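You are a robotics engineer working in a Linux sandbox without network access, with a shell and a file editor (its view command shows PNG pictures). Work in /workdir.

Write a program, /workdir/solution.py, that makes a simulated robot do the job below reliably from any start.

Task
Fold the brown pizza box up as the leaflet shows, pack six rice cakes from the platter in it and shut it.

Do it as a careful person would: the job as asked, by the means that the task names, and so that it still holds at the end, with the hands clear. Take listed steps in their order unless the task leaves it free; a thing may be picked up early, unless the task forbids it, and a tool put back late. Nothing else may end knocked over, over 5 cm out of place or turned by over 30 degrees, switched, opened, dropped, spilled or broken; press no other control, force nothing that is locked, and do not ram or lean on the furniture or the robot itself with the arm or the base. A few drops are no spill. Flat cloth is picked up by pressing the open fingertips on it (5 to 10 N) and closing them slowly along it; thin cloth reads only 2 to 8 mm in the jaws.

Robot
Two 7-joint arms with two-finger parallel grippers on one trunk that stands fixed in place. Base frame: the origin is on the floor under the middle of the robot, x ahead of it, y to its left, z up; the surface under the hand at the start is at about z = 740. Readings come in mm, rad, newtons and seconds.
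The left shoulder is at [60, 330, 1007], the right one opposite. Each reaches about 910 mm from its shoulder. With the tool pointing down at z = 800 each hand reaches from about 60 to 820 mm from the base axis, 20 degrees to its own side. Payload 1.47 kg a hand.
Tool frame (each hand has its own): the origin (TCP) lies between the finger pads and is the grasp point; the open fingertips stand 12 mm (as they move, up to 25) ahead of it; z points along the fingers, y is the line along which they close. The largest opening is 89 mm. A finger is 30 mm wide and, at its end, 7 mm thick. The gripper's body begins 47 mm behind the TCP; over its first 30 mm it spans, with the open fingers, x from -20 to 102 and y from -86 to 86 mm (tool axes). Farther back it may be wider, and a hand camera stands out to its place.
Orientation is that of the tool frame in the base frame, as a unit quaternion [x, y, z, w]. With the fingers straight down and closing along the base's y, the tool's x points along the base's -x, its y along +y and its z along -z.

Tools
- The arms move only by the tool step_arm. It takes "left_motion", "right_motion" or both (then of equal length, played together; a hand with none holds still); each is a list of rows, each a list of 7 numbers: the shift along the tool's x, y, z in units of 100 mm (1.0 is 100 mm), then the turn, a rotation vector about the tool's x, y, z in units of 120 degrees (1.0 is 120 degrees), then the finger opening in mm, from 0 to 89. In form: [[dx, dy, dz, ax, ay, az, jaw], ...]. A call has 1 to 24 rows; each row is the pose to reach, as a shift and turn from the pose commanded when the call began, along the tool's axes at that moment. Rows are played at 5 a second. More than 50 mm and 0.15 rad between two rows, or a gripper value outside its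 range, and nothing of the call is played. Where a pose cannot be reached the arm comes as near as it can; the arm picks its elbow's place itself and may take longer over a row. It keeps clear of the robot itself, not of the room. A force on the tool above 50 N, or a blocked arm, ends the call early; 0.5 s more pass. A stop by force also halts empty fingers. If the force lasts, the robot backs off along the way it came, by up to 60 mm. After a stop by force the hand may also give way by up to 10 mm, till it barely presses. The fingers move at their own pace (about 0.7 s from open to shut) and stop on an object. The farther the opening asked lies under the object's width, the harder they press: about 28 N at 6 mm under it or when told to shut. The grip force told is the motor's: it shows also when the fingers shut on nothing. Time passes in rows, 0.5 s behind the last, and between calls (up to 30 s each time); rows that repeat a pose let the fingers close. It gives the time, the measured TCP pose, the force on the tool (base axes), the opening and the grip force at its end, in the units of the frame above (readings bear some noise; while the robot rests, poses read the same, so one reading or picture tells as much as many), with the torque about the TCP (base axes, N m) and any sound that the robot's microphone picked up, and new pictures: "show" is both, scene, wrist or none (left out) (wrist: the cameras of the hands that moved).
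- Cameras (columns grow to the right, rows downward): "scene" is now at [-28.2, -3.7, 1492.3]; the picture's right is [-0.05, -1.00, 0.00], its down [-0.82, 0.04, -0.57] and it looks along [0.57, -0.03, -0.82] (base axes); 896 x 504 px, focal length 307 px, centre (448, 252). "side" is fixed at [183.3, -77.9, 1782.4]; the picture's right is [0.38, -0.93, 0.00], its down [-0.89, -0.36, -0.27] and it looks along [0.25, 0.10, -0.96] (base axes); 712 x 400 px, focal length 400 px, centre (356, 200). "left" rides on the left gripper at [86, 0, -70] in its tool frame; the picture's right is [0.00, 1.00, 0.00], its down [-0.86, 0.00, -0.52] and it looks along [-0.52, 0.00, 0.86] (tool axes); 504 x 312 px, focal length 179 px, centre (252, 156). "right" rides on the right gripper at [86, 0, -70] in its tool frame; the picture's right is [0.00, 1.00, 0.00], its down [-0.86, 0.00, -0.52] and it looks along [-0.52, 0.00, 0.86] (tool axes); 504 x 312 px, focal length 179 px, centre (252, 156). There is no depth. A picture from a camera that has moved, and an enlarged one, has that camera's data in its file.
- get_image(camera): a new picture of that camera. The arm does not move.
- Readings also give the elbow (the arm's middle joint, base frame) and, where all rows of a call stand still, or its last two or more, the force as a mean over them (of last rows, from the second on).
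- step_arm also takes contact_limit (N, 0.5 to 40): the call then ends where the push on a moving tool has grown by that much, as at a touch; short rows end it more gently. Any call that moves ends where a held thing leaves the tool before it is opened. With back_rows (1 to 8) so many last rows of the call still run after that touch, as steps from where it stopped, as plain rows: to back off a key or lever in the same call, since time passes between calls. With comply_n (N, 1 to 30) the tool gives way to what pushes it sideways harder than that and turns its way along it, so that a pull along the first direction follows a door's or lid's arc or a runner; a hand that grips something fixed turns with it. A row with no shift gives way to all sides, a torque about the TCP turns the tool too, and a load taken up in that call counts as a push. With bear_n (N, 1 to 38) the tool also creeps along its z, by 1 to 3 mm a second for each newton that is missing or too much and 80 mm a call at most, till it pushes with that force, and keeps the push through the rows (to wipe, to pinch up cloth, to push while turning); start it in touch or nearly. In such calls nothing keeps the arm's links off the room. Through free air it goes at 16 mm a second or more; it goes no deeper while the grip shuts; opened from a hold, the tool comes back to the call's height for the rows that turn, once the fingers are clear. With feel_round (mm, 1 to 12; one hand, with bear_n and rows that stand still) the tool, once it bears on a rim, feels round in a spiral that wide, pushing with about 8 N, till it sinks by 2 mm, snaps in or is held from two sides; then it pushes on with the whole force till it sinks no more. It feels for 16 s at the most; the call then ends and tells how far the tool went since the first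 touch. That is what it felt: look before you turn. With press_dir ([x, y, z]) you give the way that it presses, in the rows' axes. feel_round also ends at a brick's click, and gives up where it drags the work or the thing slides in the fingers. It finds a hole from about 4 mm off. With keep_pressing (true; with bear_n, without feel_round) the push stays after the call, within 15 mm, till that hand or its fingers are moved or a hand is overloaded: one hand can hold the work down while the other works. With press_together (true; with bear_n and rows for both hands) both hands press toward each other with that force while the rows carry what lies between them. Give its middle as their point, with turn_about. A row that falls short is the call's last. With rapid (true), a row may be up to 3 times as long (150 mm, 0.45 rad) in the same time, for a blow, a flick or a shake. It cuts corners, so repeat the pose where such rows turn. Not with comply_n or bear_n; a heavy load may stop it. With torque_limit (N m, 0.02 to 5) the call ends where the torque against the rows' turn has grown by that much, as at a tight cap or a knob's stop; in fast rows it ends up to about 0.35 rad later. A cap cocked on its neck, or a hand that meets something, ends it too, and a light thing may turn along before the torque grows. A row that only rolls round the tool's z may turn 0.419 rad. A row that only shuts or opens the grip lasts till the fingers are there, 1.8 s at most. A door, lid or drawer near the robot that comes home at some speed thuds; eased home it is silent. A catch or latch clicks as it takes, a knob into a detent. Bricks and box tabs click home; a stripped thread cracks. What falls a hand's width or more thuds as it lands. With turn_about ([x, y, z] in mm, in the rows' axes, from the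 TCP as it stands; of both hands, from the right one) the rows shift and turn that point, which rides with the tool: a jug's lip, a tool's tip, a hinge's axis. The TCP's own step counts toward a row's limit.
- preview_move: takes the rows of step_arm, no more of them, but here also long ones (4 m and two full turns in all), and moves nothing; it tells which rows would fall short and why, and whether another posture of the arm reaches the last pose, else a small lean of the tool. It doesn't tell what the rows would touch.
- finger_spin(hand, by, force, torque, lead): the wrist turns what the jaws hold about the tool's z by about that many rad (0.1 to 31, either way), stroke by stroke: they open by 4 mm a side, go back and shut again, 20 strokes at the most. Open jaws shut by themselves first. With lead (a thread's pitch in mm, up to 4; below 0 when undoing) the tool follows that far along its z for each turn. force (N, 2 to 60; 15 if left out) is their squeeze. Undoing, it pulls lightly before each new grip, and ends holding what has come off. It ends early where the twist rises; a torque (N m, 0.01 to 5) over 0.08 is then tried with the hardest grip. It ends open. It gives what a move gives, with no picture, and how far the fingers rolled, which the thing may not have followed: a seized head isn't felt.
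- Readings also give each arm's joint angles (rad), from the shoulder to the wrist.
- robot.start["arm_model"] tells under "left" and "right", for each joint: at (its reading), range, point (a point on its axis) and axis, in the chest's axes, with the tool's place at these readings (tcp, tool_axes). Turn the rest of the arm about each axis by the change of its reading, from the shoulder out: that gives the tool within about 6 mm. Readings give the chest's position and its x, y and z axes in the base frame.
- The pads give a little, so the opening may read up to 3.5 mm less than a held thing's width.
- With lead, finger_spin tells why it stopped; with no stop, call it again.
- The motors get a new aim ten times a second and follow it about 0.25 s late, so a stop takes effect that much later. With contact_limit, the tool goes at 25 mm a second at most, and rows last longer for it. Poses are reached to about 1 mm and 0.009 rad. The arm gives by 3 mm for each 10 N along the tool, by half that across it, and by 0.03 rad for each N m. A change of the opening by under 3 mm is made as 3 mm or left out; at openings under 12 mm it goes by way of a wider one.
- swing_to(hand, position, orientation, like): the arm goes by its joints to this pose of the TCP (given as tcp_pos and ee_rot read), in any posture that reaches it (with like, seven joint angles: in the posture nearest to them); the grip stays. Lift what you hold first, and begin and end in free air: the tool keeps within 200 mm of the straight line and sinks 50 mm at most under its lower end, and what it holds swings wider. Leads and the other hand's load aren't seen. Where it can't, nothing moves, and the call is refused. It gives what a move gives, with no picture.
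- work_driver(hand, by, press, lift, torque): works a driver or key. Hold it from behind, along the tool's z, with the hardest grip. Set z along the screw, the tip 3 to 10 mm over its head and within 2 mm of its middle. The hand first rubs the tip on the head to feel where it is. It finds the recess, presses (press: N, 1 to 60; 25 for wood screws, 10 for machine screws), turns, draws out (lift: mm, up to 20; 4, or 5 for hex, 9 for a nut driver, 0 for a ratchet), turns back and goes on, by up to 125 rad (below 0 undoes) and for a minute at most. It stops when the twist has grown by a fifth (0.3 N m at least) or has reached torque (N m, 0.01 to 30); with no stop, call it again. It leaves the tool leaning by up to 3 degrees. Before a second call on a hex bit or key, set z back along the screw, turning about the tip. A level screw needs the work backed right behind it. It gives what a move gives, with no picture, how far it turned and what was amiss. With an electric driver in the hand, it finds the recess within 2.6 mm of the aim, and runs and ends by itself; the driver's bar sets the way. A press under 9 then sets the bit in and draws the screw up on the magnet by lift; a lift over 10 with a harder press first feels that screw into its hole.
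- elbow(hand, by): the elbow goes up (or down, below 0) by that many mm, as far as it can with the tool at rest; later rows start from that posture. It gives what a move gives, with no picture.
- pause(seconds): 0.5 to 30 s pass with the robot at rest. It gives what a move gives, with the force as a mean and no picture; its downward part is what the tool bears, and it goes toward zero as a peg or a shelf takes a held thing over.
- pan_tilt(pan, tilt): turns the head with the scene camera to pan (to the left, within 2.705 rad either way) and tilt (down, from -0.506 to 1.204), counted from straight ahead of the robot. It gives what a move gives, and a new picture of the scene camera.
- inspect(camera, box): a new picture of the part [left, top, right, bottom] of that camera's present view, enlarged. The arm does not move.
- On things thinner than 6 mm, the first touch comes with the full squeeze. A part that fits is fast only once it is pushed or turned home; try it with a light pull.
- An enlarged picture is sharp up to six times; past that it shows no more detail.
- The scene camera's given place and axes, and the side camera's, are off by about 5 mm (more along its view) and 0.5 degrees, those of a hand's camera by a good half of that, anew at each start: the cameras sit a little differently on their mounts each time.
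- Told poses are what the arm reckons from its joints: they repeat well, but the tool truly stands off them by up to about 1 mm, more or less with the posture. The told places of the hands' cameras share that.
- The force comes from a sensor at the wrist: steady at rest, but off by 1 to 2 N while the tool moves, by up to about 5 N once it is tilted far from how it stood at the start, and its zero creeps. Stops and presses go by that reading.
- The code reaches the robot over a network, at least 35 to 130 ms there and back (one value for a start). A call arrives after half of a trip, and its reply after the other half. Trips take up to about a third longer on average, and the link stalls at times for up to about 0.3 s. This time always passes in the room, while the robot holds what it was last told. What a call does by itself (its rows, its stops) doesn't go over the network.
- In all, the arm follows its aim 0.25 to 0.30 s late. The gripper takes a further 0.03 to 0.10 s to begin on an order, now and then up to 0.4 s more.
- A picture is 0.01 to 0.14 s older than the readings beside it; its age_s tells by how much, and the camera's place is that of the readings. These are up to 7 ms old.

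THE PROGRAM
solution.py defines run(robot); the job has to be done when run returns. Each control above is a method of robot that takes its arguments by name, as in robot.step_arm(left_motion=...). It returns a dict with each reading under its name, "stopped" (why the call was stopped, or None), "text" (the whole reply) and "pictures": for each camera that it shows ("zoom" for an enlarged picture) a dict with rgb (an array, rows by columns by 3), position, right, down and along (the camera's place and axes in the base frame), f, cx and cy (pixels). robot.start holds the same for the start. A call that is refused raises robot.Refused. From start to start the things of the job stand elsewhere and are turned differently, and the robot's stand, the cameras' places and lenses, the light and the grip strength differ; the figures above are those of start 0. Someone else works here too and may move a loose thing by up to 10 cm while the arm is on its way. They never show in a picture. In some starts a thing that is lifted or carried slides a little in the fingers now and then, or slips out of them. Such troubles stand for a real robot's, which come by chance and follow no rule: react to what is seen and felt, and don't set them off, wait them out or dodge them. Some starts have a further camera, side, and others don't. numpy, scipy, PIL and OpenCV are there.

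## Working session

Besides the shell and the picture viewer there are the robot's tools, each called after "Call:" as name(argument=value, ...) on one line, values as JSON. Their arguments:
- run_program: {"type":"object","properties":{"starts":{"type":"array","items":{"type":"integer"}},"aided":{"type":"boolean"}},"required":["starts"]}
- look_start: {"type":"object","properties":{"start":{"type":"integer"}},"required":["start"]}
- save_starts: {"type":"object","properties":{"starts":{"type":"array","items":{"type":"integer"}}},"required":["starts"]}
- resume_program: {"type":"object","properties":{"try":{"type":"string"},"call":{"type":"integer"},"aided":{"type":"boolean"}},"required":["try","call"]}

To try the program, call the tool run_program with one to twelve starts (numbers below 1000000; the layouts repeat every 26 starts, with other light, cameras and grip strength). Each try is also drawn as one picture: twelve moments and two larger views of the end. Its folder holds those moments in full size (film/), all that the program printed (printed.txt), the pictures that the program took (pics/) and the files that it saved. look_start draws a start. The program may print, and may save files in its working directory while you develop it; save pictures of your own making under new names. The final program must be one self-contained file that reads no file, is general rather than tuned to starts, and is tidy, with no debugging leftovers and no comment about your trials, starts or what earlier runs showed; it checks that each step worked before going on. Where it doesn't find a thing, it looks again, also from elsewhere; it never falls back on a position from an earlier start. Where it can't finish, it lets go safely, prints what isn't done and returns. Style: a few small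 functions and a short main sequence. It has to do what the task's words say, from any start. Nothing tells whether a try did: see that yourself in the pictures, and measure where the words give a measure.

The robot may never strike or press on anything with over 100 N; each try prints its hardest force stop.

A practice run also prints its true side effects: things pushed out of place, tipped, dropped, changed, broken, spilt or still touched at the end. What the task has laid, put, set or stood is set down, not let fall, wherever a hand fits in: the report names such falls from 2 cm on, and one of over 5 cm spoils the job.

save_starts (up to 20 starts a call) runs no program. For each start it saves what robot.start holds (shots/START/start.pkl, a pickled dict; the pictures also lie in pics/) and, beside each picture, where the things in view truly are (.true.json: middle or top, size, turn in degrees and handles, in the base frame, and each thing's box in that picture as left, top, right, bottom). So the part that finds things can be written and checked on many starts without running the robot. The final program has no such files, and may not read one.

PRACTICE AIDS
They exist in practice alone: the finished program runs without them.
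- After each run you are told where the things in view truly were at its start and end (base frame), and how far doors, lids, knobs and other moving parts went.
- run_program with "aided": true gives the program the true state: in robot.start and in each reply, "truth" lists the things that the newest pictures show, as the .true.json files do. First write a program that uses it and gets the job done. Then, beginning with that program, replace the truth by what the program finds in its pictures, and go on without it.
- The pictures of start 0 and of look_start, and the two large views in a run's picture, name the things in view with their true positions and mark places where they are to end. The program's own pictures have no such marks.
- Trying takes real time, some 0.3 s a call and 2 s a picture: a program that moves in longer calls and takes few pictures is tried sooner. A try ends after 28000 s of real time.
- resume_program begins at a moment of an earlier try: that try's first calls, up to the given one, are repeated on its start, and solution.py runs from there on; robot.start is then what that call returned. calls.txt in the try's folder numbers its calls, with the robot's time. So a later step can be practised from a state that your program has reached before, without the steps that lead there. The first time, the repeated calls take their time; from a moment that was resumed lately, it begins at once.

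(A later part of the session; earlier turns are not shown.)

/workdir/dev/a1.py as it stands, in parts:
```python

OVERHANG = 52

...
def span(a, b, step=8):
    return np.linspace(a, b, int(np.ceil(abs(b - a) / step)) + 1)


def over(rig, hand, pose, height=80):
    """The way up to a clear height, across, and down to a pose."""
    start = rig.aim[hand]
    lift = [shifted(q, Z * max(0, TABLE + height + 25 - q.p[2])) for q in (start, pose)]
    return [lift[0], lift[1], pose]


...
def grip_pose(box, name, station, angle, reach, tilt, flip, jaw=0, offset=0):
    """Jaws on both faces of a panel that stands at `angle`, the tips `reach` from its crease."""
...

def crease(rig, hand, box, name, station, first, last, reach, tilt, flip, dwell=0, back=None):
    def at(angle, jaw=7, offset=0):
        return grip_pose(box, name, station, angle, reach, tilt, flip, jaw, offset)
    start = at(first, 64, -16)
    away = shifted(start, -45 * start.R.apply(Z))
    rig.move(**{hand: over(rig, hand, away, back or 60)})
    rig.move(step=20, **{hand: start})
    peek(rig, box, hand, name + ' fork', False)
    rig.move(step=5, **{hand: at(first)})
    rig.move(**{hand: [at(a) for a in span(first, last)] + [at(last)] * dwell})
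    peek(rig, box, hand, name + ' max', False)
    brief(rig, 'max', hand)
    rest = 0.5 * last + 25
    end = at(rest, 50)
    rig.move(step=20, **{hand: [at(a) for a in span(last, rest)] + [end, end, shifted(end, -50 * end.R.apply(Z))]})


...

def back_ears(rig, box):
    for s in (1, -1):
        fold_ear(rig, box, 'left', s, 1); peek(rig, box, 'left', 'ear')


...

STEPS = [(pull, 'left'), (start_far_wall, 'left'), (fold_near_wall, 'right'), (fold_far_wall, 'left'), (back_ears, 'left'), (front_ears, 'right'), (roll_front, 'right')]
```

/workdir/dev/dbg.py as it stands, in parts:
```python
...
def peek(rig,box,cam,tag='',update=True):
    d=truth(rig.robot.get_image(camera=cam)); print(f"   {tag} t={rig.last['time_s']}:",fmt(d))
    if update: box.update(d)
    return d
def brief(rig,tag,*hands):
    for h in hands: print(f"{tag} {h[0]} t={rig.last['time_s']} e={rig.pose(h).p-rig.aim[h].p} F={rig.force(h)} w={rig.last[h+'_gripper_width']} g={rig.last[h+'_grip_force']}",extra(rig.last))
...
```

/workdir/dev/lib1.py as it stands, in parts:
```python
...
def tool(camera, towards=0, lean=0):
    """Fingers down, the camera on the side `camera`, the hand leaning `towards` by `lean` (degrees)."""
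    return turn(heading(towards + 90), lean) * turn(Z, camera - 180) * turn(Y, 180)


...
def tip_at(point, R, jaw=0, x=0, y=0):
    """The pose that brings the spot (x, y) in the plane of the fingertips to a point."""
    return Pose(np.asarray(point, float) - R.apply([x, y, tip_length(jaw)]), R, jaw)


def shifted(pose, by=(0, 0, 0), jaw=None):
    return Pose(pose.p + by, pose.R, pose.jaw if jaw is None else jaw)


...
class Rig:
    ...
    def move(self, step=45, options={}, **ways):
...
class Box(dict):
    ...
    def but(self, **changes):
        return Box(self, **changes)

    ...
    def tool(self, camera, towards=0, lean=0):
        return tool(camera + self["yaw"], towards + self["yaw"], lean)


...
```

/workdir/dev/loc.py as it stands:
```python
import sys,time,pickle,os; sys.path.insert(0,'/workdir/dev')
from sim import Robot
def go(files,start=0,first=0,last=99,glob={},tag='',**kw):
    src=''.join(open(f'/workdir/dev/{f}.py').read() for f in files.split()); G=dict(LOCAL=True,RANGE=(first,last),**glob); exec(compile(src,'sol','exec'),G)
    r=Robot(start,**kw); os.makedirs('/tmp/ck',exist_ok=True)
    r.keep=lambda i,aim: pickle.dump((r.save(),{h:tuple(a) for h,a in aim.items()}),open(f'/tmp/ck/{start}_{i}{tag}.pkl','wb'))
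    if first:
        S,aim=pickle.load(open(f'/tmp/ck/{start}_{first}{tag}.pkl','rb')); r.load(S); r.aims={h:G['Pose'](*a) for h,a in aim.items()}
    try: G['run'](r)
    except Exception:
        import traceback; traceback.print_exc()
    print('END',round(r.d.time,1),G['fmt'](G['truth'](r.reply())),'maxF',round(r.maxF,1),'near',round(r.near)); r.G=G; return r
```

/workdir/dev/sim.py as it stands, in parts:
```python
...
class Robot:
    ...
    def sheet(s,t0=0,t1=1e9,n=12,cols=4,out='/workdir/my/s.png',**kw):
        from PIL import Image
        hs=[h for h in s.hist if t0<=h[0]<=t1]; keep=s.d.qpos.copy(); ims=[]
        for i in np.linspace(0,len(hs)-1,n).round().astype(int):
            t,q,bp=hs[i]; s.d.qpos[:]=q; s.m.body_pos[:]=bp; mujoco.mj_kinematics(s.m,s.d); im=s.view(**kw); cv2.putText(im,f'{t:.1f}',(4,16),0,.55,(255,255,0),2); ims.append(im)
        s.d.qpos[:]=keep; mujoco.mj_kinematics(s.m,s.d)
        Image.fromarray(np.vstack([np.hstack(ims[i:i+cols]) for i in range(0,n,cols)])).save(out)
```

```bash
cd /workdir/dev; cat sim.py
```

```text
"""Local stand-in for the robot: my own rough model, for debugging motions."""
import numpy as np, mujoco, pickle, cv2
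from scipy.spatial.transform import Rotation as Ro
from scipy.spatial import ConvexHull
def mir(p): return [(-a,b) for a,b in p]
def sym(p): return p+mir(p)[::-1]
WING=[(82,147.5),(90.5,149.7),(98.5,155.5),(107.5,165.7),(116,179),(124,192),(124,289),(82,305)]
FE=[(89.5,-88),(134,-88),(134,-127),(124,-147),(89.5,-147)]
BE=[(89.5,88),(134,88),(134,124),(124,144),(89.5,144)]
SW=[(86.5,-88),(136.5,-88),(136.5,88),(86.5,88)]
# name: parent, pivot, axis, outline, crease length, long name
PAN={'box':(None,(0,0),None,sym([(86.5,-91.5),(86.5,91.5)]),0,''),
'nS':('box',(-86.5,0),(0,1,0),mir(SW),176,'left side'),'fS':('box',(86.5,0),(0,-1,0),SW,176,'right side'),
'nFE':('nS',(-112,-88),(-1,0,0),mir(FE),44.5,'left front ear'),'fFE':('fS',(112,-88),(-1,0,0),FE,44.5,'right front ear'),
'nBE':('nS',(-112,88),(1,0,0),mir(BE),44.5,'left back ear'),'fBE':('fS',(112,88),(1,0,0),BE,44.5,'right back ear'),
'FW':('box',(0,-91.5),(-1,0,0),sym([(87,-91.5),(87,-141.5)]),174,'front wall'),
'WT':('FW',(0,-141.5),(-1,0,0),sym([(83,-141.5),(83,-148.5)]),166,'wall top'),
'IW':('WT',(0,-148.5),(-1,0,0),sym([(83,-148.5),(81,-195.5)]),166,'inner wall'),
'BW':('box',(0,91.5),(1,0,0),sym([(86.5,91.5),(86.5,141.5)]),173,'back wall'),
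'LID':('BW',(0,141.5),(1,0,0),sym([(82,141.5),(82,314)]),164,'lid'),
'nW':('LID',(-82,226),(0,1,0),mir(WING),158,'left lid wing'),'fW':('LID',(82,226),(0,-1,0),WING,158,'right lid wing'),
'FL':('LID',(0,314),(1,0,0),sym([(77,314),(65.5,354)]),154,'lid flap')}
def tip(w): return np.interp(w,[0,15,30,45,60,75,89],[24.2,24.9,24.8,23.4,20.7,17,12.1])
def f(a): return ' '.join(f'{x:.6g}' for x in np.ravel(a))
def boxv(x,y,z): return [(a,b,c) for a in x for b in y for c in z]
class Refused(Exception): pass
class Kin:
    def __init__(s,m,z0=1007):
        s.q0=np.array(m['at']); s.lim=np.array(m['range']); s.pt=np.array(m['point'])+[0,0,z0]; s.ax=np.array(m['axis']); s.ax/=np.linalg.norm(s.ax,axis=1)[:,None]
        s.tcp=np.array(m['tcp'])+[0,0,z0]; s.R=Ro.from_matrix(np.array(m['tool_axes']).T).as_matrix()
    def fk(s,q):
        R=np.eye(3); t=np.zeros(3); P=[];A=[]
        for p,a,d in zip(s.pt,s.ax,q-s.q0):
            P.append(R@p+t); A.append(R@a); r=cv2.Rodrigues(a*d)[0]; t=t+R@(p-r@p); R=R@r
        return R@s.tcp+t,R@s.R,np.array(P),np.array(A)
    def ik(s,q,p,R,n=40,pref=None):
        q=q.copy()
        for i in range(n):
            p1,R1,P,A=s.fk(q); e=np.r_[(p-p1)/300,cv2.Rodrigues(R@R1.T)[0].ravel()]
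            if np.abs(e).max()<3e-4 and (pref is None or i>0): break
            J=np.vstack([np.cross(A,p1-P).T/300,A.T]); Ji=J.T@np.linalg.inv(J@J.T+1e-3*np.eye(6)); d=Ji@e
            if pref is not None and i<n/2: d+=(np.eye(7)-Ji@J)@((pref-q)*[0,0,1,0,0,0,0])*0.05
            q=np.clip(q+d*min(1,.3/max(1e-9,np.abs(d).max())),s.lim[:,0]+.03,s.lim[:,1]-.03)
        return q,np.linalg.norm(e[:3])*300,np.degrees(np.linalg.norm(e[3:]))
def segdist(a,b,c,d):
    t=np.linspace(0,1,12)[:,None]; return np.linalg.norm((a+(b-a)*t)[:,None]-(c+(d-c)*t)[None],axis=2).min()
class Robot:
    Refused=Refused
    def __init__(s,start=0,mu=.5,mut=.48,My=.24,back=.5,seed=0,cake_kg=.05,verbose=True,pictures=False,shift=(0,0,0)):
        import json
        st=pickle.load(open(f'/workdir/shots/{start}/start.pkl','rb')); B,PL=json.load(open('/workdir/dev/layouts.json'))[str(start)]
        s.edge=PL[0]-200; s.st=st; s.rng=np.random.default_rng(seed); s.verbose=verbose; s.pictures=pictures; s.back=back; s.PL=PL
        meshes={}; s.draw=[]
        def geom(name,v,col,extra='',collide=True):
            v=np.array(v,float)/1000; meshes[name]=v; s.draw.append((name,v,col))
            return f'<geom name="{name}" type="mesh" mesh="{name}" {extra}/>'
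        def bgeom(name,x,y,z,col,extra=''):
            c=np.array([np.mean(x),np.mean(y),np.mean(z)])/1000; h=np.abs([np.diff(x),np.diff(y),np.diff(z)]).ravel()/2000
            s.draw.append((name,np.array(boxv(x,y,z))/1000,col)); return f'<geom name="{name}" type="box" pos="{f(c)}" size="{f(h)}" {extra}/>'
        def panel(n):
            par,piv,ax,out,L,_=PAN[n]; o=np.array(out)-piv
            ex=f'density="245" friction="{mu} .005 .0001"'; col=(170,135,90)
            if len(o)==4 and len(set(o[:,0]))==2: g=bgeom(n,(o[:,0].min(),o[:,0].max()),(o[:,1].min(),o[:,1].max()),(-1.5,1.5),col,ex)
            else: g=geom(n,[(a,b,c) for a,b in o for c in(-1.5,1.5)],col,ex)
            kids=''.join(panel(k) for k in PAN if PAN[k][0]==n)
            if par is None: return f'<body name="box" pos="{(B[0]+shift[0])/1000} {(B[1]+shift[1])/1000} .7415" euler="0 0 {shift[2]}"><freejoint name="box"/>{g}{kids}</body>'
            pos=(np.array(piv)-PAN[par][1])/1000
            return f'<body name="{n}" pos="{f(pos)} 0"><joint name="{n}" axis="{f(ax)}" damping="{L*1.5e-5}" armature="{L*3e-7}" range="-90 178"/>{g}{kids}</body>'
        def hand(h):
            ex=f'contype="2" conaffinity="1" mass="0" friction="{mu} .005 .0001"'; k=(45,45,48); t=''
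            for i,sg in enumerate((-1,1)):
                pl=[(x,sg*y,z) for x in(-15,15) for y,z in((0,-39),(0,-2),(2,0),(7,0),(7,-39))]
                t+=f'<body name="{h}f{i}" gravcomp="1"><inertial pos="0 0 0" mass=".1" diaginertia="1e-4 1e-4 1e-4"/><joint name="{h}f{i}" type="slide" axis="0 {sg} 0" range="0 .0445" damping="60" armature="1"/>'+bgeom(f'{h}p{i}',(-15,15),(0,sg*7),(-39,-2),k,ex)+bgeom(f'{h}t{i}',(-15,15),(sg*2,sg*7),(-6,0),k,ex)+bgeom(f'{h}c{i}',(-8.5,8.5),(sg*3,sg*13),(-45,-8),k,ex)+geom(f'{h}l{i}',[(x,sg*y,z) for x in(-15,15) for y,z in((2,-42),(17,-42),(41,-62),(41,-72),(6,-72))],k,ex)+'</body>'
            t+=bgeom(f'{h}palm',(-22,22),(-48,48),(-100,-47),(200,200,205),ex)+bgeom(f'{h}body',(-38,38),(-48,48),(-250,-85),(225,225,228),ex)+bgeom(f'{h}cam',(72,102),(-22,22),(-95,-58),k,ex)+bgeom(f'{h}stalk',(20,90),(-10,10),(-115,-90),k,ex)+bgeom(f'{h}bb',(-55,-35),(-15,15),(-100,-72),k,ex)
            return f'<body name="{h}" gravcomp="1"><joint type="free" name="{h}"/><inertial pos="0 0 0" mass="2" diaginertia=".02 .02 .02"/>{t}</body>'
        w=bgeom('table',(s.edge,s.edge+700),(B[1]-640,B[1]+570),(720,740),(200,200,190),f'friction="{mut} .005 .0001" priority="1"')
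        w+=f'<body name="platter" pos="{PL[0]/1000} {PL[1]/1000} .74"><freejoint/>'+bgeom('pl',(-117,117),(-75,75),(0,4),(120,120,125),'density="2500"')+''.join(bgeom(f'pl{i}',x,y,(4,12),(120,120,125),'mass="0"') for i,(x,y) in enumerate([((-117,117),(73,75)),((-117,117),(-75,-73)),((115,117),(-75,75)),((-117,-115),(-75,75))]))+'</body>'
        for i in range(6): w+=f'<body name="cake{i}" pos="{(PL[0]+75*(i//2-1))/1000} {(PL[1]+37*(i%2*2-1))/1000} .758" euler="0 0 {-90+s.rng.uniform(-4,4)}"><freejoint/>'+bgeom(f'cake{i}',(-22,22),(-20,20),(-14,14),(240,236,225),f'mass="{cake_kg}" friction=".6 .005 .0001"')+bgeom(f'st{i}',(-10,10),(-10,10),(14,14.2),(120,30,35),'contype="0" conaffinity="0" mass="0"')+'</body>'
        w+=panel('box')+hand('left')+hand('right')
        xml=f'''<mujoco><option timestep=".001" cone="elliptic" impratio="5" integrator="implicitfast"><flag multiccd="enable"/></option><default><geom solref=".004 1" solimp=".97 .995 .0005" friction=".4 .005 .0001"/></default>
        <asset>{''.join(f'<mesh name="{n}" vertex="{f(v)}"/>' for n,v in meshes.items())}</asset><worldbody>{w}</worldbody>
        <contact><exclude body1="FW" body2="IW"/></contact>
        <equality>{''.join(f'<joint joint1="{h}f0" joint2="{h}f1" solref=".004 1"/>' for h in('left','right'))}<connect name="latch" site1="a" site2="b" active="false" solref=".005 1"/></equality></mujoco>'''
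        xml=xml.replace('<joint name="IW"','<site name="a" pos="0 -.05 0"/><joint name="IW"').replace('<freejoint name="box"/>','<freejoint name="box"/><site name="b" pos="0 -.0845 0"/>')
        s.m=m=mujoco.MjModel.from_xml_string(xml); s.d=d=mujoco.MjData(m)
        s.J=[n for n in PAN if n!='box']; s.jid=[m.joint(n).id for n in s.J]; s.qa=m.jnt_qposadr[s.jid]; s.My=np.array([My*PAN[n][4]/176 for n in s.J]); s.rest=np.zeros(len(s.J)); s.el=np.full(len(s.J),np.radians(14))
        s.H={}
        for h in('left','right'):
            j=m.joint(h); a=j.qposadr[0]; v=j.dofadr[0]; p=np.array(st[h+'_tcp_pos']); R=Ro.from_quat(st[h+'_ee_rot'])
            d.qpos[a:a+3]=p/1000; d.qpos[a+3:a+7]=np.roll(R.as_quat(),1); m.dof_damping[v:v+3]=200; m.dof_damping[v+3:v+6]=2.5
            fa=[m.joint(f'{h}f{i}').qposadr[0] for i in(0,1)]; d.qpos[fa]=.0444
            s.H[h]=dict(a=a,v=v,b=m.body(h).id,cmd=(p,R),aim=[p/1000,np.roll(R.as_quat(),1)],lag=[p/1000,np.roll(R.as_quat(),1)],jaw=88.7,ja=88.7,fa=fa,fv=[m.joint(f'{h}f{i}').dofadr[0] for i in(0,1)],fb=[m.body(f'{h}f{i}').id for i in(0,1)],kin=Kin(st['arm_model'][h]),q=np.array(st[h+'_joint angles']),g=0)
        s.faces=[]
        for n,v,col in s.draw:
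            hl=ConvexHull(v); eq=np.unique(np.round(hl.equations,5)+0.,axis=0)
            for e in eq:
                pts=v[np.abs(v@e[:3]+e[3])<2e-5]
                if len(pts)<3: continue
                c=pts.mean(0); x=pts[0]-c; y=np.cross(e[:3],x); s.faces.append((m.geom(n).bodyid[0],pts[np.argsort(np.arctan2((pts-c)@y,(pts-c)@x))]*1000,e[:3],col))
        s.film=[]; s.said=set(); s.maxF=0; s.sound=''; s.hist=[]; s.near=1e9
        s.run(.1); s.d.time=0; s.start=s.reply(show=['scene','left','right']); s.start['arm_model']=st['arm_model']
    def say(s,key,t):
        if s.verbose and (key,int(s.d.time/3)) not in s.said: s.said.add((key,int(s.d.time/3))); print(f'  [sim {s.d.time:.1f}]',t)
    def run(s,T):
        m,d=s.m,s.d; r=np.zeros(3)
        for _ in range(int(round(T/.005))):
            for h,H in s.H.items():
                a=H['a']; L=H['lag']; L[0]=L[0]+(H['aim'][0]-L[0])*.045; q=H['aim'][1]; q=q*np.sign(q@L[1]); q=L[1]+(q-L[1])*.045; L[1]=q/np.sqrt(q@q)
                mujoco.mju_subQuat(r,L[1],d.qpos[a+3:a+7]); v=H['v']
                d.qfrc_applied[v:v+3]=2500*(L[0]-d.qpos[a:a+3]); d.qfrc_applied[v+3:v+6]=33*r
                w=d.qpos[H['fa'][0]]*2000; H['ja']+=min(.65,max(-.65,H['jaw']-H['ja']))
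                g=max(-24,min(24,(H['ja']-w-(3 if H['jaw']<1 else 0))*9)); H['g']=-g; d.qfrc_applied[H['fv']]=g; m.body_pos[H['fb'],2]=tip(w)/1000
            th=d.qpos[s.qa]; up=th-s.rest>s.el
            s.el=np.where(up,np.maximum(s.el,s.back*th+.035),s.el); s.rest=np.clip(s.rest,th-s.el,th+np.where(s.rest>.1,.12,s.el))
            m.qpos_spring[s.qa]=s.rest; m.jnt_stiffness[s.jid]=s.My/s.el
            mujoco.mj_step(m,d,5)
            if not d.eq_active[2] and np.linalg.norm(d.site_xpos[0]-d.site_xpos[1])<.002: d.eq_active[2]=1; s.sound='click'
    def pose(s,h): a=s.H[h]['a']; return s.d.qpos[a:a+3]*1000,Ro.from_quat(np.roll(s.d.qpos[a+3:a+7],-1))
    def force(s,h): v=s.H[h]['v']; return s.d.qfrc_constraint[v:v+3].copy()
    def angles(s): return {n:np.degrees(s.d.qpos[a]) for n,a in zip(s.J,s.qa)}
    def truth(s):
        out=[]
        def body(n,name):
            b=s.d.body(n); R=b.xmat.reshape(3,3); return dict(name=name,centre=np.round(b.xpos*1000,1).tolist(),yaw=round(np.degrees(np.arctan2(R[1,0],R[0,0])),1),tilt=round(np.degrees(np.arccos(min(1,R[2,2])))))
        out.append(body('box','brown pizza box')); p=body('platter','platter'); p['yaw']-=90; out.append(p); out+=[body(f'cake{i}','rice cake') for i in range(6)]
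        return out+[dict(name='brown pizza box '+PAN[n][5],now=a) for n,a in s.angles().items()]
    def cam(s,n):
        if n in s.H:
            p,R=s.pose(n); return dict(position=p+R.apply([86,0,-70]),right=R.apply([0,1,0]),down=R.apply([-.856,0,-.517]),along=R.apply([-.517,0,.856]),f=179,cx=252,cy=156,size=(504,312))
        c={k:v for k,v in s.st['pictures'][n].items() if k!='rgb'}; c['size']=s.st['pictures'][n]['rgb'].shape[1::-1]; return c
    def render(s,c,lines=True):
        W,H=c['size']; img=np.full((H,W,3),70,np.uint8); zb=np.zeros((H,W),np.float32); M=np.array([c['right'],c['down'],c['along']])
        for b,pts,n,col in s.faces:
            R=s.d.xmat[b].reshape(3,3); P=(pts@R.T+s.d.xpos[b]*1000-c['position'])@M.T; nw=R@n; nc=M@nw; k=nc@P[0]
            if k>=0 or P[:,2].max()<16: continue
            if P[:,2].min()<15:
                Q=[]
                for a,e in zip(P,np.roll(P,-1,0)):
                    if a[2]>=15: Q.append(a)
                    if (a[2]>=15)!=(e[2]>=15): Q.append(a+(e-a)*(15-a[2])/(e[2]-a[2]))
                P=np.array(Q)
            uv=P[:,:2]/P[:,2:]*c['f']+[c['cx'],c['cy']]-.5; lo=np.maximum(0,np.floor(uv.min(0))).astype(int); hi=np.minimum([W,H],np.ceil(uv.max(0))+1).astype(int)
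            if (hi<=lo).any(): continue
            mk=np.zeros((hi-lo)[::-1],np.uint8); poly=np.round((uv-lo)*16).astype(np.int32); cv2.fillConvexPoly(mk,poly,1,8,4)
            if lines: cv2.polylines(mk,[poly],True,2,1,8,4)
            iz=(nc[0]*(np.arange(lo[0],hi[0])+.5-c['cx'])[None]/c['f']+nc[1]*(np.arange(lo[1],hi[1])+.5-c['cy'])[:,None]/c['f']+nc[2])/k
            iz=np.clip(iz,1/P[:,2].max(),1/P[:,2].min()); sl=np.s_[lo[1]:hi[1],lo[0]:hi[0]]; ok=(mk>0)&(iz>zb[sl]); zb[sl][ok]=iz[ok]
            cc=np.array(col)*(.72+.28*(nw@[-.35,.25,.9])); img[sl][ok]=cc; img[sl][ok&(mk==2)]=cc*.55
        return img
    def view(s,az=200,el=30,dist=900,at=None,size=(440,330),f=800):
        at=s.d.body('box').xpos*1000+[0,0,60] if at is None else np.array(at); a,e=np.radians([az,el]); al=-np.array([np.cos(a)*np.cos(e),np.sin(a)*np.cos(e),np.sin(e)]); r=np.cross(al,[0,0,1]); r/=np.linalg.norm(r)
        return s.render(dict(position=at-al*dist,right=r,down=np.cross(al,r),along=al,f=f,cx=size[0]/2,cy=size[1]/2,size=size))
    def reply(s,stopped=None,show=()):
        r=dict(stopped=stopped,text=f'sound: {s.sound}' if s.sound else '',time_s=round(s.d.time,1),pictures={},truth=s.truth()); s.sound=''
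        for h,H in s.H.items():
            p,R=s.pose(h); r.update({h+'_tcp_pos':p.round(1).tolist(),h+'_ee_rot':R.as_quat().tolist(),h+'_wrist_force':s.force(h).round(1).tolist(),h+'_gripper_width':round(s.d.qpos[H['fa'][0]]*2000,1),h+'_grip_force':round(max(0,H['g']),1),h+'_joint angles':H['q'].round(3).tolist()})
        for n in show:
            c=s.cam(n); c['rgb']=s.render(c,False) if s.pictures else np.zeros(c['size'][::-1]+(3,),np.uint8); r['pictures'][n]=c
        return r
    def check(s):
        m,d=s.m,s.d; fr=np.zeros(6)
        for i,c in enumerate(d.contact):
            a,b=sorted([m.geom(c.geom1).name,m.geom(c.geom2).name],key=lambda n:not n.startswith(('left','right')))
            if a.startswith(('left','right')):
                part=a.replace('left','').replace('right','')
                if part not in('p0','p1','c0','c1','t0','t1') or b.startswith('pl') or (b=='table' and part[0]!='t'):
                    mujoco.mj_contactForce(m,d,i,fr)
                    if fr[0]>.3: s.say((a,b),f'{a} touches {b} {fr[0]:.1f} N')
        gs={h:[g for g in range(m.ngeom) if m.geom(g).name.startswith(h)] for h in s.H}
        if np.linalg.norm(s.pose('left')[0]-s.pose('right')[0])<260:
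            dm=min((mujoco.mj_geomDistance(m,d,a,b,.03,None),a,b) for a in gs['left'] for b in gs['right']); s.near=min(s.near,dm[0]*1000)
            if dm[0]<.02: s.say('hh',f'hands {dm[0]*1000:.0f} mm apart: {m.geom(dm[1]).name} {m.geom(dm[2]).name}')
        L,R=[H['kin'].fk(H['q'])[2][[3,4,6]] for H in s.H.values()]
        dd=min(segdist(L[i],L[i+1],R[j],R[j+1]) for i in(0,1) for j in(0,1))
        if dd<125: s.say('aa',f'arm axes {dd:.0f} mm apart')
    def aim(s,h,p,R): s.H[h]['aim']=[p/1000,np.roll(R.as_quat(),1)]
    def step_arm(s,left_motion=None,right_motion=None,show='none',contact_limit=None,rapid=False,**kw):
        M={h:np.array(v,float) for h,v in(('left',left_motion),('right',right_motion)) if v is not None}; n=len(next(iter(M.values()))); k=3 if rapid else 1
        if not 1<=n<=24 or any(len(v)!=n for v in M.values()): raise Refused('rows')
        P={}
        for h,v in M.items():
            p0,R0=s.H[h]['cmd']; P[h]=[(p0,R0)]+[(p0+R0.apply(r[:3]*100),R0*Ro.from_rotvec(r[3:6]*np.radians(120))) for r in v]
            if v[:,6].min()<0 or v[:,6].max()>89: raise Refused('jaw')
            for (a,A),(b,Bq) in zip(P[h],P[h][1:]):
                rv=(A.inv()*Bq).as_rotvec()
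                if np.linalg.norm(a-b)>50.01*k or np.linalg.norm(rv)>.1501*k: raise Refused(f'row too long {np.linalg.norm(a-b):.0f} {np.linalg.norm(rv):.3f}')
        s.run(.06); F0={h:s.force(h) for h in M}; stop=None
        for i in range(n):
            T=.2
            for h in M:
                H=s.H[h]; H['q'],ep,er=H['kin'].ik(H['q'],P[h][i+1][0],P[h][i+1][1].as_matrix(),pref=np.zeros(7))
                if ep>1 or er>.5: s.say('ik'+h,f'{h} UNREACHABLE by {ep:.0f} mm {er:.0f} deg at {P[h][i+1][0].round()} q={H["q"].round(2)}')
                d=np.linalg.norm(P[h][i+1][0]-P[h][i][0])
                if contact_limit: T=max(T,d/25)
                if d<1e-6 and (P[h][i+1][1]*P[h][i][1].inv()).magnitude()<1e-6 and M[h][i,6]!=H['jaw']: T=max(T,abs(M[h][i,6]-H['jaw'])/130+.15)
                H['jaw']=M[h][i,6]
            K=int(round(T/.04)); rv={h:(P[h][i][1].inv()*P[h][i+1][1]).as_rotvec() for h in M}
            for j in range(1,K+1):
                for h in M: s.aim(h,P[h][i][0]+(P[h][i+1][0]-P[h][i][0])*j/K,P[h][i][1]*Ro.from_rotvec(rv[h]*j/K))
                s.run(.04)
                for h in s.H:
                    F=s.force(h); s.maxF=max(s.maxF,np.linalg.norm(F))
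                    if np.linalg.norm(F)>50: stop=f'force on {h}'
                    if contact_limit and h in M and np.linalg.norm(F-F0[h])>contact_limit: stop='contact'
                if stop: break
            s.check(); s.hist.append((s.d.time,s.d.qpos.copy(),s.m.body_pos.copy()))
            if stop: break
        for h in M:
            s.H[h]['cmd']=s.pose(h) if stop else P[h][-1]; s.H[h]['cmd']=(s.H[h]['cmd'][0].copy(),s.H[h]['cmd'][1]); s.aim(h,*s.H[h]['cmd'])
        s.run(.5); s.hist.append((s.d.time,s.d.qpos.copy(),s.m.body_pos.copy()))
        return s.reply(stop,{'none':[],'scene':['scene'],'wrist':list(M),'both':['scene',*M]}[show])
    def swing_to(s,hand,position,orientation,like=None):
        H=s.H[hand]; p=np.array(position,float); R=Ro.from_quat(orientation); best=[]
        for q7 in(None,-2.5,0,2.5):
            q=np.array(like if like is not None else H['q'],float); q0=q.copy(); q[6]=q[6] if q7 is None else q7
            q,ep,er=H['kin'].ik(q,p,R.as_matrix(),200)
            if ep<1 and er<.5: best.append((np.linalg.norm(q-q0),q))
        if not best: raise Refused('unreachable')
        q1=min(best,key=lambda b:b[0])[1]; K=int(max(25,np.abs(q1-H['q']).max()*25))
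        for j in range(1,K+1):
            a,A,_,_=H['kin'].fk(H['q']+(q1-H['q'])*j/K); s.aim(hand,a,Ro.from_matrix(A)); s.run(.04)
        H['q']=q1; H['cmd']=(p,R); s.aim(hand,p,R); s.run(.5); return s.reply()
    def pause(s,seconds): s.run(seconds); return s.reply()
    def get_image(s,camera): s.run(.08); return s.reply(show=[camera])
    def inspect(s,camera,box):
        c=s.cam(camera); k=c['size'][0]/(box[2]-box[0]); c.update(f=c['f']*k,cx=(c['cx']-box[0])*k,cy=(c['cy']-box[1])*k,size=(c['size'][0],int((box[3]-box[1])*k)))
        c['rgb']=s.render(c,False) if s.pictures else np.zeros(c['size'][::-1]+(3,),np.uint8); r=s.reply(); r['pictures']['zoom']=c; return r
    def save(s): return (s.d.qpos.copy(),s.d.qvel.copy(),s.d.time,s.d.eq_active.copy(),s.rest.copy(),s.el.copy(),{h:{k:v for k,v in H.items() if k!='kin'} for h,H in s.H.items()})
    def load(s,S):
        s.d.qpos[:],s.d.qvel[:],s.d.time,s.d.eq_active[:],s.rest,s.el=S[:6]
        for h in s.H: s.H[h].update(S[6][h])
        s.run(.05); s.start=s.reply()
    def sheet(s,t0=0,t1=1e9,n=12,cols=4,out='/workdir/my/s.png',**kw):
        from PIL import Image
        hs=[h for h in s.hist if t0<=h[0]<=t1]; keep=s.d.qpos.copy(); ims=[]
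        for i in np.linspace(0,len(hs)-1,n).round().astype(int):
            t,q,bp=hs[i]; s.d.qpos[:]=q; s.m.body_pos[:]=bp; mujoco.mj_kinematics(s.m,s.d); im=s.view(**kw); cv2.putText(im,f'{t:.1f}',(4,16),0,.55,(255,255,0),2); ims.append(im)
        s.d.qpos[:]=keep; mujoco.mj_kinematics(s.m,s.d)
        Image.fromarray(np.vstack([np.hstack(ims[i:i+cols]) for i in range(0,n,cols)])).save(out)
```

```bash
cd /workdir; ls; ls start0 start0/pics; ls runs | tail -30; nproc; free -g; cat dev/tools.py; cat sheet.py
```

```text
dev
my
pics
pr.sh
runs
sheet.py
shots
solution.py
start0
start0:
pics

start0/pics:
000_left.json
000_left.png
000_right.json
000_right.png
000_scene.json
000_scene.png
000_side.json
000_side.png
003_start0
004_start0
005_start0
006_start0
007_start0
008_start0
009_start0
010_start0
011_start0
012_start0
014_start0
014_start26
014_start52
015_start0
015_start12
015_start2
015_start26
2
               total        used        free      shared  buff/cache   available
Mem:               3           0           3           0           0           3
Swap:              0           0           0
import numpy as np, json, cv2
from PIL import Image
def load(path):
    c=json.load(open(path.replace('.png','.json')))
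    for k in ('position','right','down','along'): c[k]=np.array(c[k])
    c['rgb']=np.array(Image.open(path).convert('RGB'))
    return c
def proj(c,P):
    d=np.asarray(P,float)-c['position']; z=d@c['along']
    return np.stack([c['cx']+c['f']*(d@c['right'])/z,c['cy']+c['f']*(d@c['down'])/z],-1)
def back(c,uv,z):
    uv=np.asarray(uv,float)
    d=c['along']+((uv[...,0:1]-c['cx'])*c['right']+(uv[...,1:2]-c['cy'])*c['down'])/c['f']
    return c['position']+d*((z-c['position'][2])/d[...,2:3])
def top(c,x0,x1,y0,y1,z,s=2):
    xs=x1-(np.arange(int((x1-x0)*s))+.5)/s; ys=y1-(np.arange(int((y1-y0)*s))+.5)/s
    Xg,Yg=np.meshgrid(xs,ys,indexing='ij')
    uv=proj(c,np.stack([Xg,Yg,np.full_like(Xg,z)],-1)).astype(np.float32)-0.5
    return cv2.remap(c['rgb'],uv[...,0],uv[...,1],cv2.INTER_CUBIC)
import glob,os,sys
def sheet(files,out,cols=3,w=640):
    ims=[Image.open(f).convert('RGB') for f in files]
    ims=[im.resize((w,int(im.height*w/im.width))) for im in ims]
    h=max(im.height for im in ims); rows=(len(ims)+cols-1)//cols
    W=np.zeros((rows*h,cols*w,3),np.uint8)
    for i,(im,f) in enumerate(zip(ims,files)):
        a=np.array(im); cv2.putText(a,os.path.basename(f)[:-4],(4,16),0,.55,(255,255,0),2)
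        W[(i//cols)*h:(i//cols)*h+a.shape[0],(i%cols)*w:(i%cols+1)*w]=a
    Image.fromarray(W).save(out)
def lastrun(): return sorted(glob.glob('/workdir/runs/*'))[-1]
import sys; sys.path.insert(0,'/workdir/dev')
from tools import *
a=sys.argv[1:]
run=lastrun() if a[0]=='-' else glob.glob(f'/workdir/runs/{a[0]}*')[0]
fs=sorted(glob.glob(f'{run}/pics/*{a[1] if a[1]!="all" else ""}.png')); fs=[f for f in fs if not os.path.basename(f).startswith('000')]
n=len(fs)
if len(a)>2: fs=eval(f'fs[{a[2]}]')
sheet(fs,'/workdir/my/s.png',int(a[3]) if len(a)>3 else 3,int(a[4]) if len(a)>4 else 560); print(run,n,len(fs))
```

```bash
cd /workdir; ls my | head -80; ls runs/015_start2 runs/015_start2/pics | head -40
```

```text
leaf.png
m0.png
m18.png
m9.png
s.png
top.png
runs/015_start2:
calls.txt
film
film.png
log.txt
pics
printed.txt
solution.py

runs/015_start2/pics:
000_left.json
000_left.png
000_right.json
000_right.png
000_scene.json
000_scene.png
000_side.json
000_side.png
006_left.json
006_left.png
014_left.json
014_left.png
016_left.json
016_left.png
019_left.json
019_left.png
```

View /workdir/start0/pics/000_scene.png

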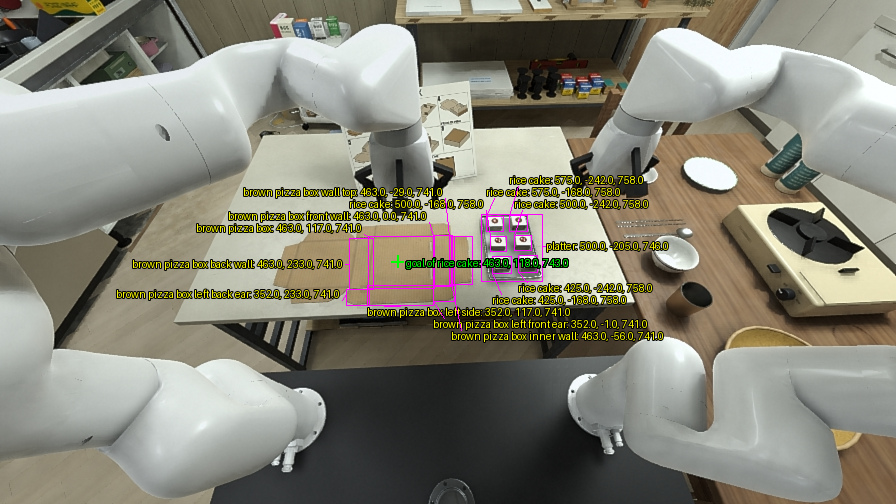

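View /workdir/my/leaf.png

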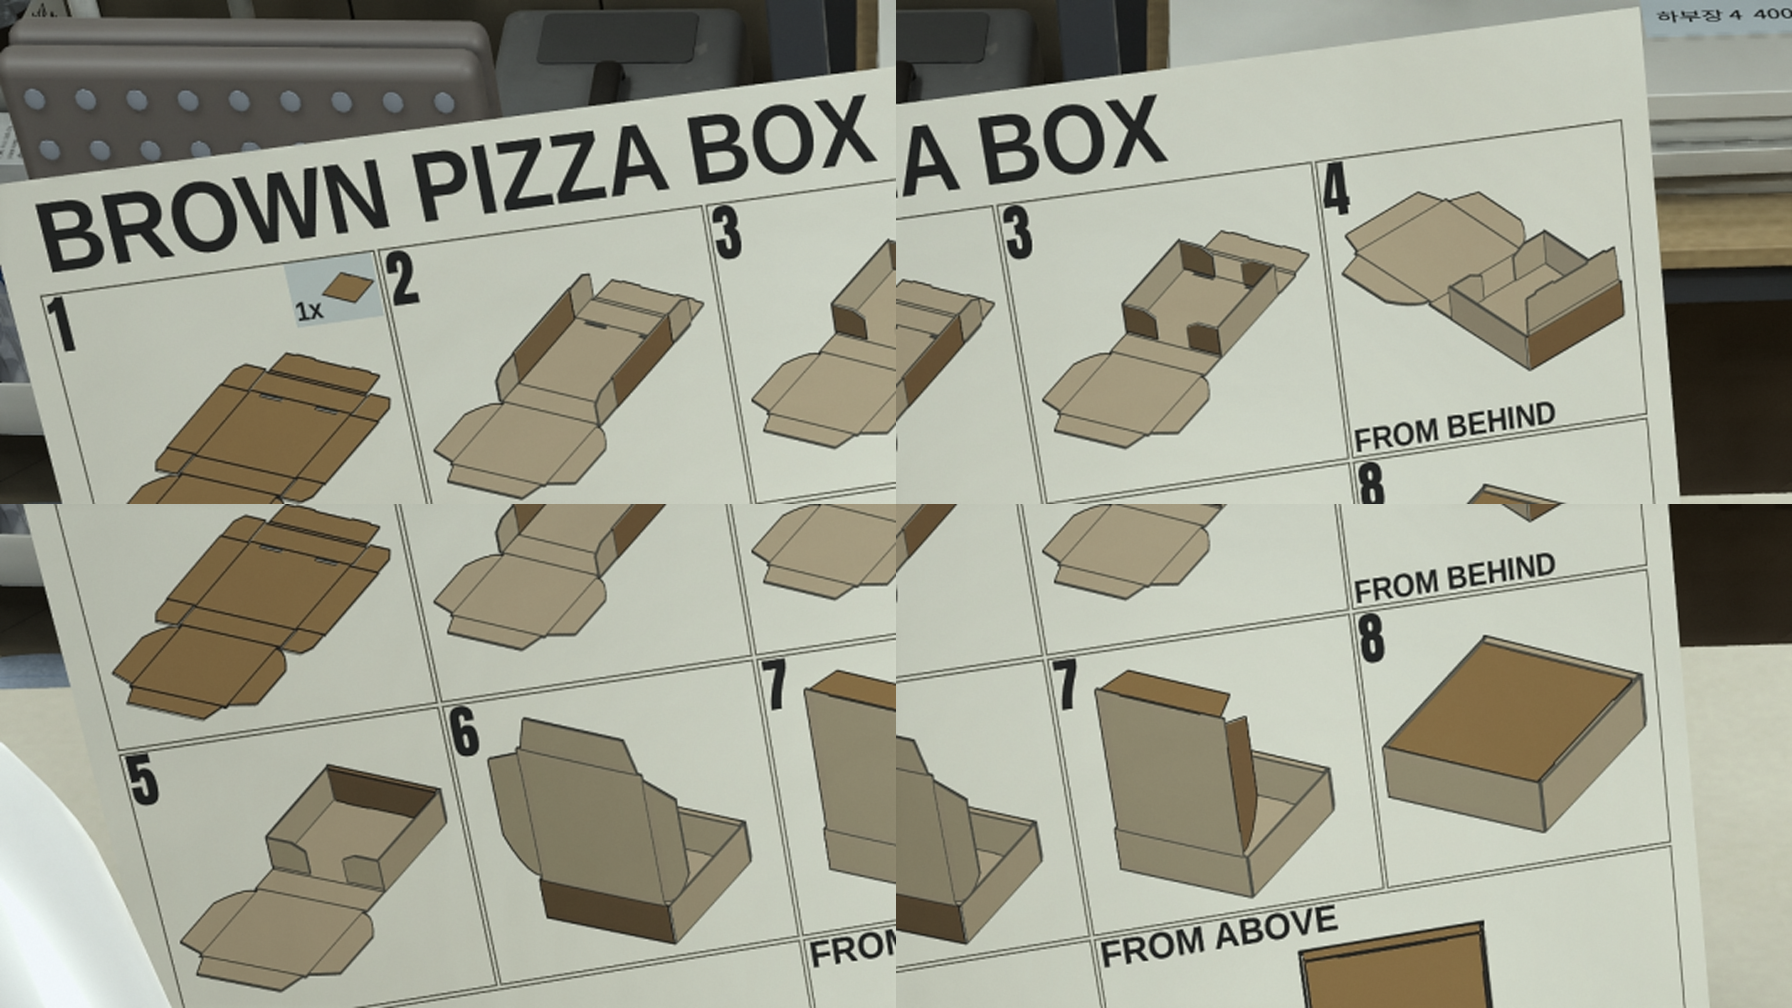

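```bash
cd /workdir/dev; python3 - <<'E'
s=open('a1.py').read()
i=s.index('def crease(rig'); j=s.index('def back_ears')
s=s[:i]+'''def crease_front(rig, box):
    def at(wall, top, jaw=7, offset=0):
        return grip_pose(box.but(FW=wall), "WT", -78, top, 20, 0, -1, jaw, offset)
    start = at(2, 43, 64, -16)
    rig.move(right=over(rig, 'right', shifted(start, -45 * start.R.apply(Z)), 60))
    rig.move(step=20, right=start)
    peek(rig, box, 'right', 'fork', False)
    rig.move(step=5, right=at(2, 43))
    rig.move(right=[at(2, a) for a in span(43, 98)] + [at(2, 98)] * 3)
    peek(rig, box, 'right', 'max', False); brief(rig, 'max', 'right')
    rig.move(right=[at(a, np.interp(a, [2, 45, 80], [98, 60, 48])) for a in span(2, 80)] + [at(80, 48)] * 3)
    peek(rig, box, 'right', 'raised', False); brief(rig, 'max', 'right')
    end = at(45, 48, 40)
    rig.move(right=[at(a, 48) for a in span(80, 45)] + [end, shifted(end, 55 * Z)])


def roll_front(rig, box):
    def spot(v, z, jaw, lean):
        R = box.tool(0, -90, lean)
        return tip_at(box.at(0, v, z), R, jaw, 0, -jaw / 2)
    way = [spot(-160, 72, 55, 25), spot(-135, 72, 55, 25), spot(-105, 76, 55, 25), spot(-78, 70, 52, 25), spot(-60, 56, 44, 25), spot(-56, 42, 40, 15), spot(-55, 25, 39, 5), spot(-58, 14, 36, 0), spot(-70, 12, 24, 0), spot(-83, 12, 9, 0)]
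    rig.move(right=[shifted(way[0], 35 * Z), way[0]])
    rig.move(step=12, right=way[1:6])
    peek(rig, box, 'right', 'half', False)
    rig.move(step=8, right=way[6:] + [shifted(way[-1], jaw=0)])
    brief(rig, 'click', 'right')


'''+s[j:]
s=s.replace("(roll_front, 'right')]","(crease_front, 'right'), (roll_front, 'right')]")
open('a1.py','w').write(s)
E
ls /tmp/ck; time python3 -c "
from loc import *
r=go('lib1 dbg a1 main1',2,6)
r.sheet(92,1e9,16,4,az=170,el=15,dist=700,at=[480,10,800])"
```

```text
2_1.pkl
2_2.pkl
2_3.pkl
2_4.pkl
2_5.pkl
2_6.pkl
2_7.pkl
SHORT/STOP ['right'] force on right [array([  0.2, -12.7,  17.9])] 
   fork t=93.2: x=512 y=117 yaw=1.6 nS=60 fS=60 nFE=83 fFE=82 nBE=85 fBE=85
   max t=97.6: x=512 y=117 yaw=1.6 nS=60 fS=60 nFE=83 fFE=82 nBE=85 fBE=85
max r t=97.6 e=[ 0.  -0.4 -0.2] F=[0. 0. 0.] w=7.0 g=0 
  [sim 100.0] arm axes 117 mm apart
  [sim 100.2] hands 12 mm apart: leftbody rightbody
   raised t=101.1: x=512 y=117 yaw=1.6 nS=61 fS=60 nFE=106 fFE=82 nBE=85 fBE=85
max r t=101.1 e=[ 0.  -0.5 -0.2] F=[-0.  -0.4  0.1] w=7.0 g=0 
   == 6 crease_front t=103.7: x=512 y=117 yaw=1.6 nS=60 fS=60 nFE=83 fFE=82 nBE=85 fBE=85
   half t=108.5: x=512 y=117 yaw=1.6 nS=60 fS=60 nFE=83 fFE=82 nBE=85 fBE=85
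click r t=110.5 e=[-0.  -0.3 -0.2] F=[0. 0. 0.] w=-1.0 g=17.8 
   == 7 roll_front t=110.5: x=512 y=117 yaw=1.6 nS=60 fS=60 nFE=83 fFE=82 nBE=85 fBE=85
END 110.6 x=512 y=117 yaw=1.6 nS=60 fS=60 nFE=83 fFE=82 nBE=85 fBE=85 maxF 52.1 near 7
real	0m4.753s
user	0m4.541s
sys	0m0.174s
```

```bash
cd /workdir/dev; sed -i 's/^OVERHANG = 52/OVERHANG = 42/' a1.py; time python3 -c "
from loc import *
r=go('lib1 dbg a1 main1',2,0)
r.sheet(90,1e9,16,4,az=170,el=15,dist=700,at=[480,10,800])"
```

```text
   == 0 pull t=11.7: x=497 y=117 yaw=-0.5
press left [ 0.1  0.1 19. ]
   tilted t=20.2: x=517 y=117 yaw=-0.2 tilt=40 nS=7 fS=40 BW=12 LID=5 fW=7
   == 1 start_far_wall t=24.4: x=498 y=117 yaw=-0.4 fS=18
press left [-0.   0.3 18.9]
   near max t=34.1: x=503 y=118 yaw=1.5 nS=136 fS=18 nFE=-7 nBE=-7
   == 2 fold_near_wall t=35.6: x=503 y=118 yaw=1.5 nS=66 fS=18
press right [ 0.  -0.3 18.9]
   far max t=47.4: x=502 y=117 yaw=1.9 nS=66 fS=132 fFE=-3 fBE=-3
   == 3 fold_far_wall t=48.9: x=502 y=117 yaw=1.9 nS=66 fS=64
   ear t=57.6: x=502 y=117 yaw=2.0 nS=66 fS=60 fBE=84
   ear t=65.4: x=502 y=117 yaw=2.0 nS=61 fS=60 nBE=84 fBE=84
   == 4 back_ears t=65.4: x=502 y=117 yaw=2.0 nS=61 fS=60 nBE=84 fBE=84
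press left [-0.   0.3 19. ]
   ear t=80.7: x=502 y=117 yaw=1.8 nS=61 fS=60 fFE=83 nBE=84 fBE=84
   ear t=88.5: x=502 y=118 yaw=2.0 nS=60 fS=60 nFE=83 fFE=83 nBE=84 fBE=84
   == 5 front_ears t=88.5: x=502 y=118 yaw=2.0 nS=60 fS=60 nFE=83 fFE=83 nBE=84 fBE=84
   fork t=93.2: x=502 y=118 yaw=2.0 nS=60 fS=60 nFE=83 fFE=83 nBE=84 fBE=84
   max t=97.4: x=502 y=118 yaw=1.8 nS=60 fS=60 nFE=83 fFE=83 nBE=84 fBE=84 FW=15 WT=63 IW=20
max r t=97.4 e=[-0.  -1.9  0.5] F=[-0.1 -4.6  1.2] w=7.3 g=2.4 
  [sim 99.7] arm axes 116 mm apart
  [sim 99.9] hands 13 mm apart: leftbody rightbody
   raised t=100.8: x=502 y=118 yaw=1.7 nS=60 fS=60 nFE=102 fFE=85 nBE=84 fBE=84 FW=73 WT=44 IW=12
max r t=100.8 e=[ 0.  -1.6  0.7] F=[ 0.1 -3.8  1.8] w=7.2 g=1.7 
   == 6 crease_front t=103.4: x=502 y=118 yaw=1.7 nS=60 fS=60 nFE=83 fFE=83 nBE=84 fBE=84 FW=34 WT=29 IW=8
   half t=108.2: x=502 y=118 yaw=1.7 nS=79 fS=79 nFE=145 fFE=145 nBE=84 fBE=84 FW=98 WT=61 IW=20
SHORT/STOP ['right'] force on right [array([-0.2,  8.4, 38.3])] 
click r t=109.2 e=[0. 0. 0.] F=[ 0.1 -2.6  9.5] w=39.0 g=0 
   == 7 roll_front t=109.2: x=502 y=118 yaw=1.7 nS=75 fS=75 nFE=139 fFE=139 nBE=84 fBE=84 FW=97 WT=59 IW=18
END 109.3 x=502 y=118 yaw=1.7 nS=75 fS=75 nFE=139 fFE=139 nBE=84 fBE=84 FW=97 WT=59 IW=18 maxF 52.2 near 8
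real	0m20.885s
user	0m20.965s
sys	0m0.116s
```

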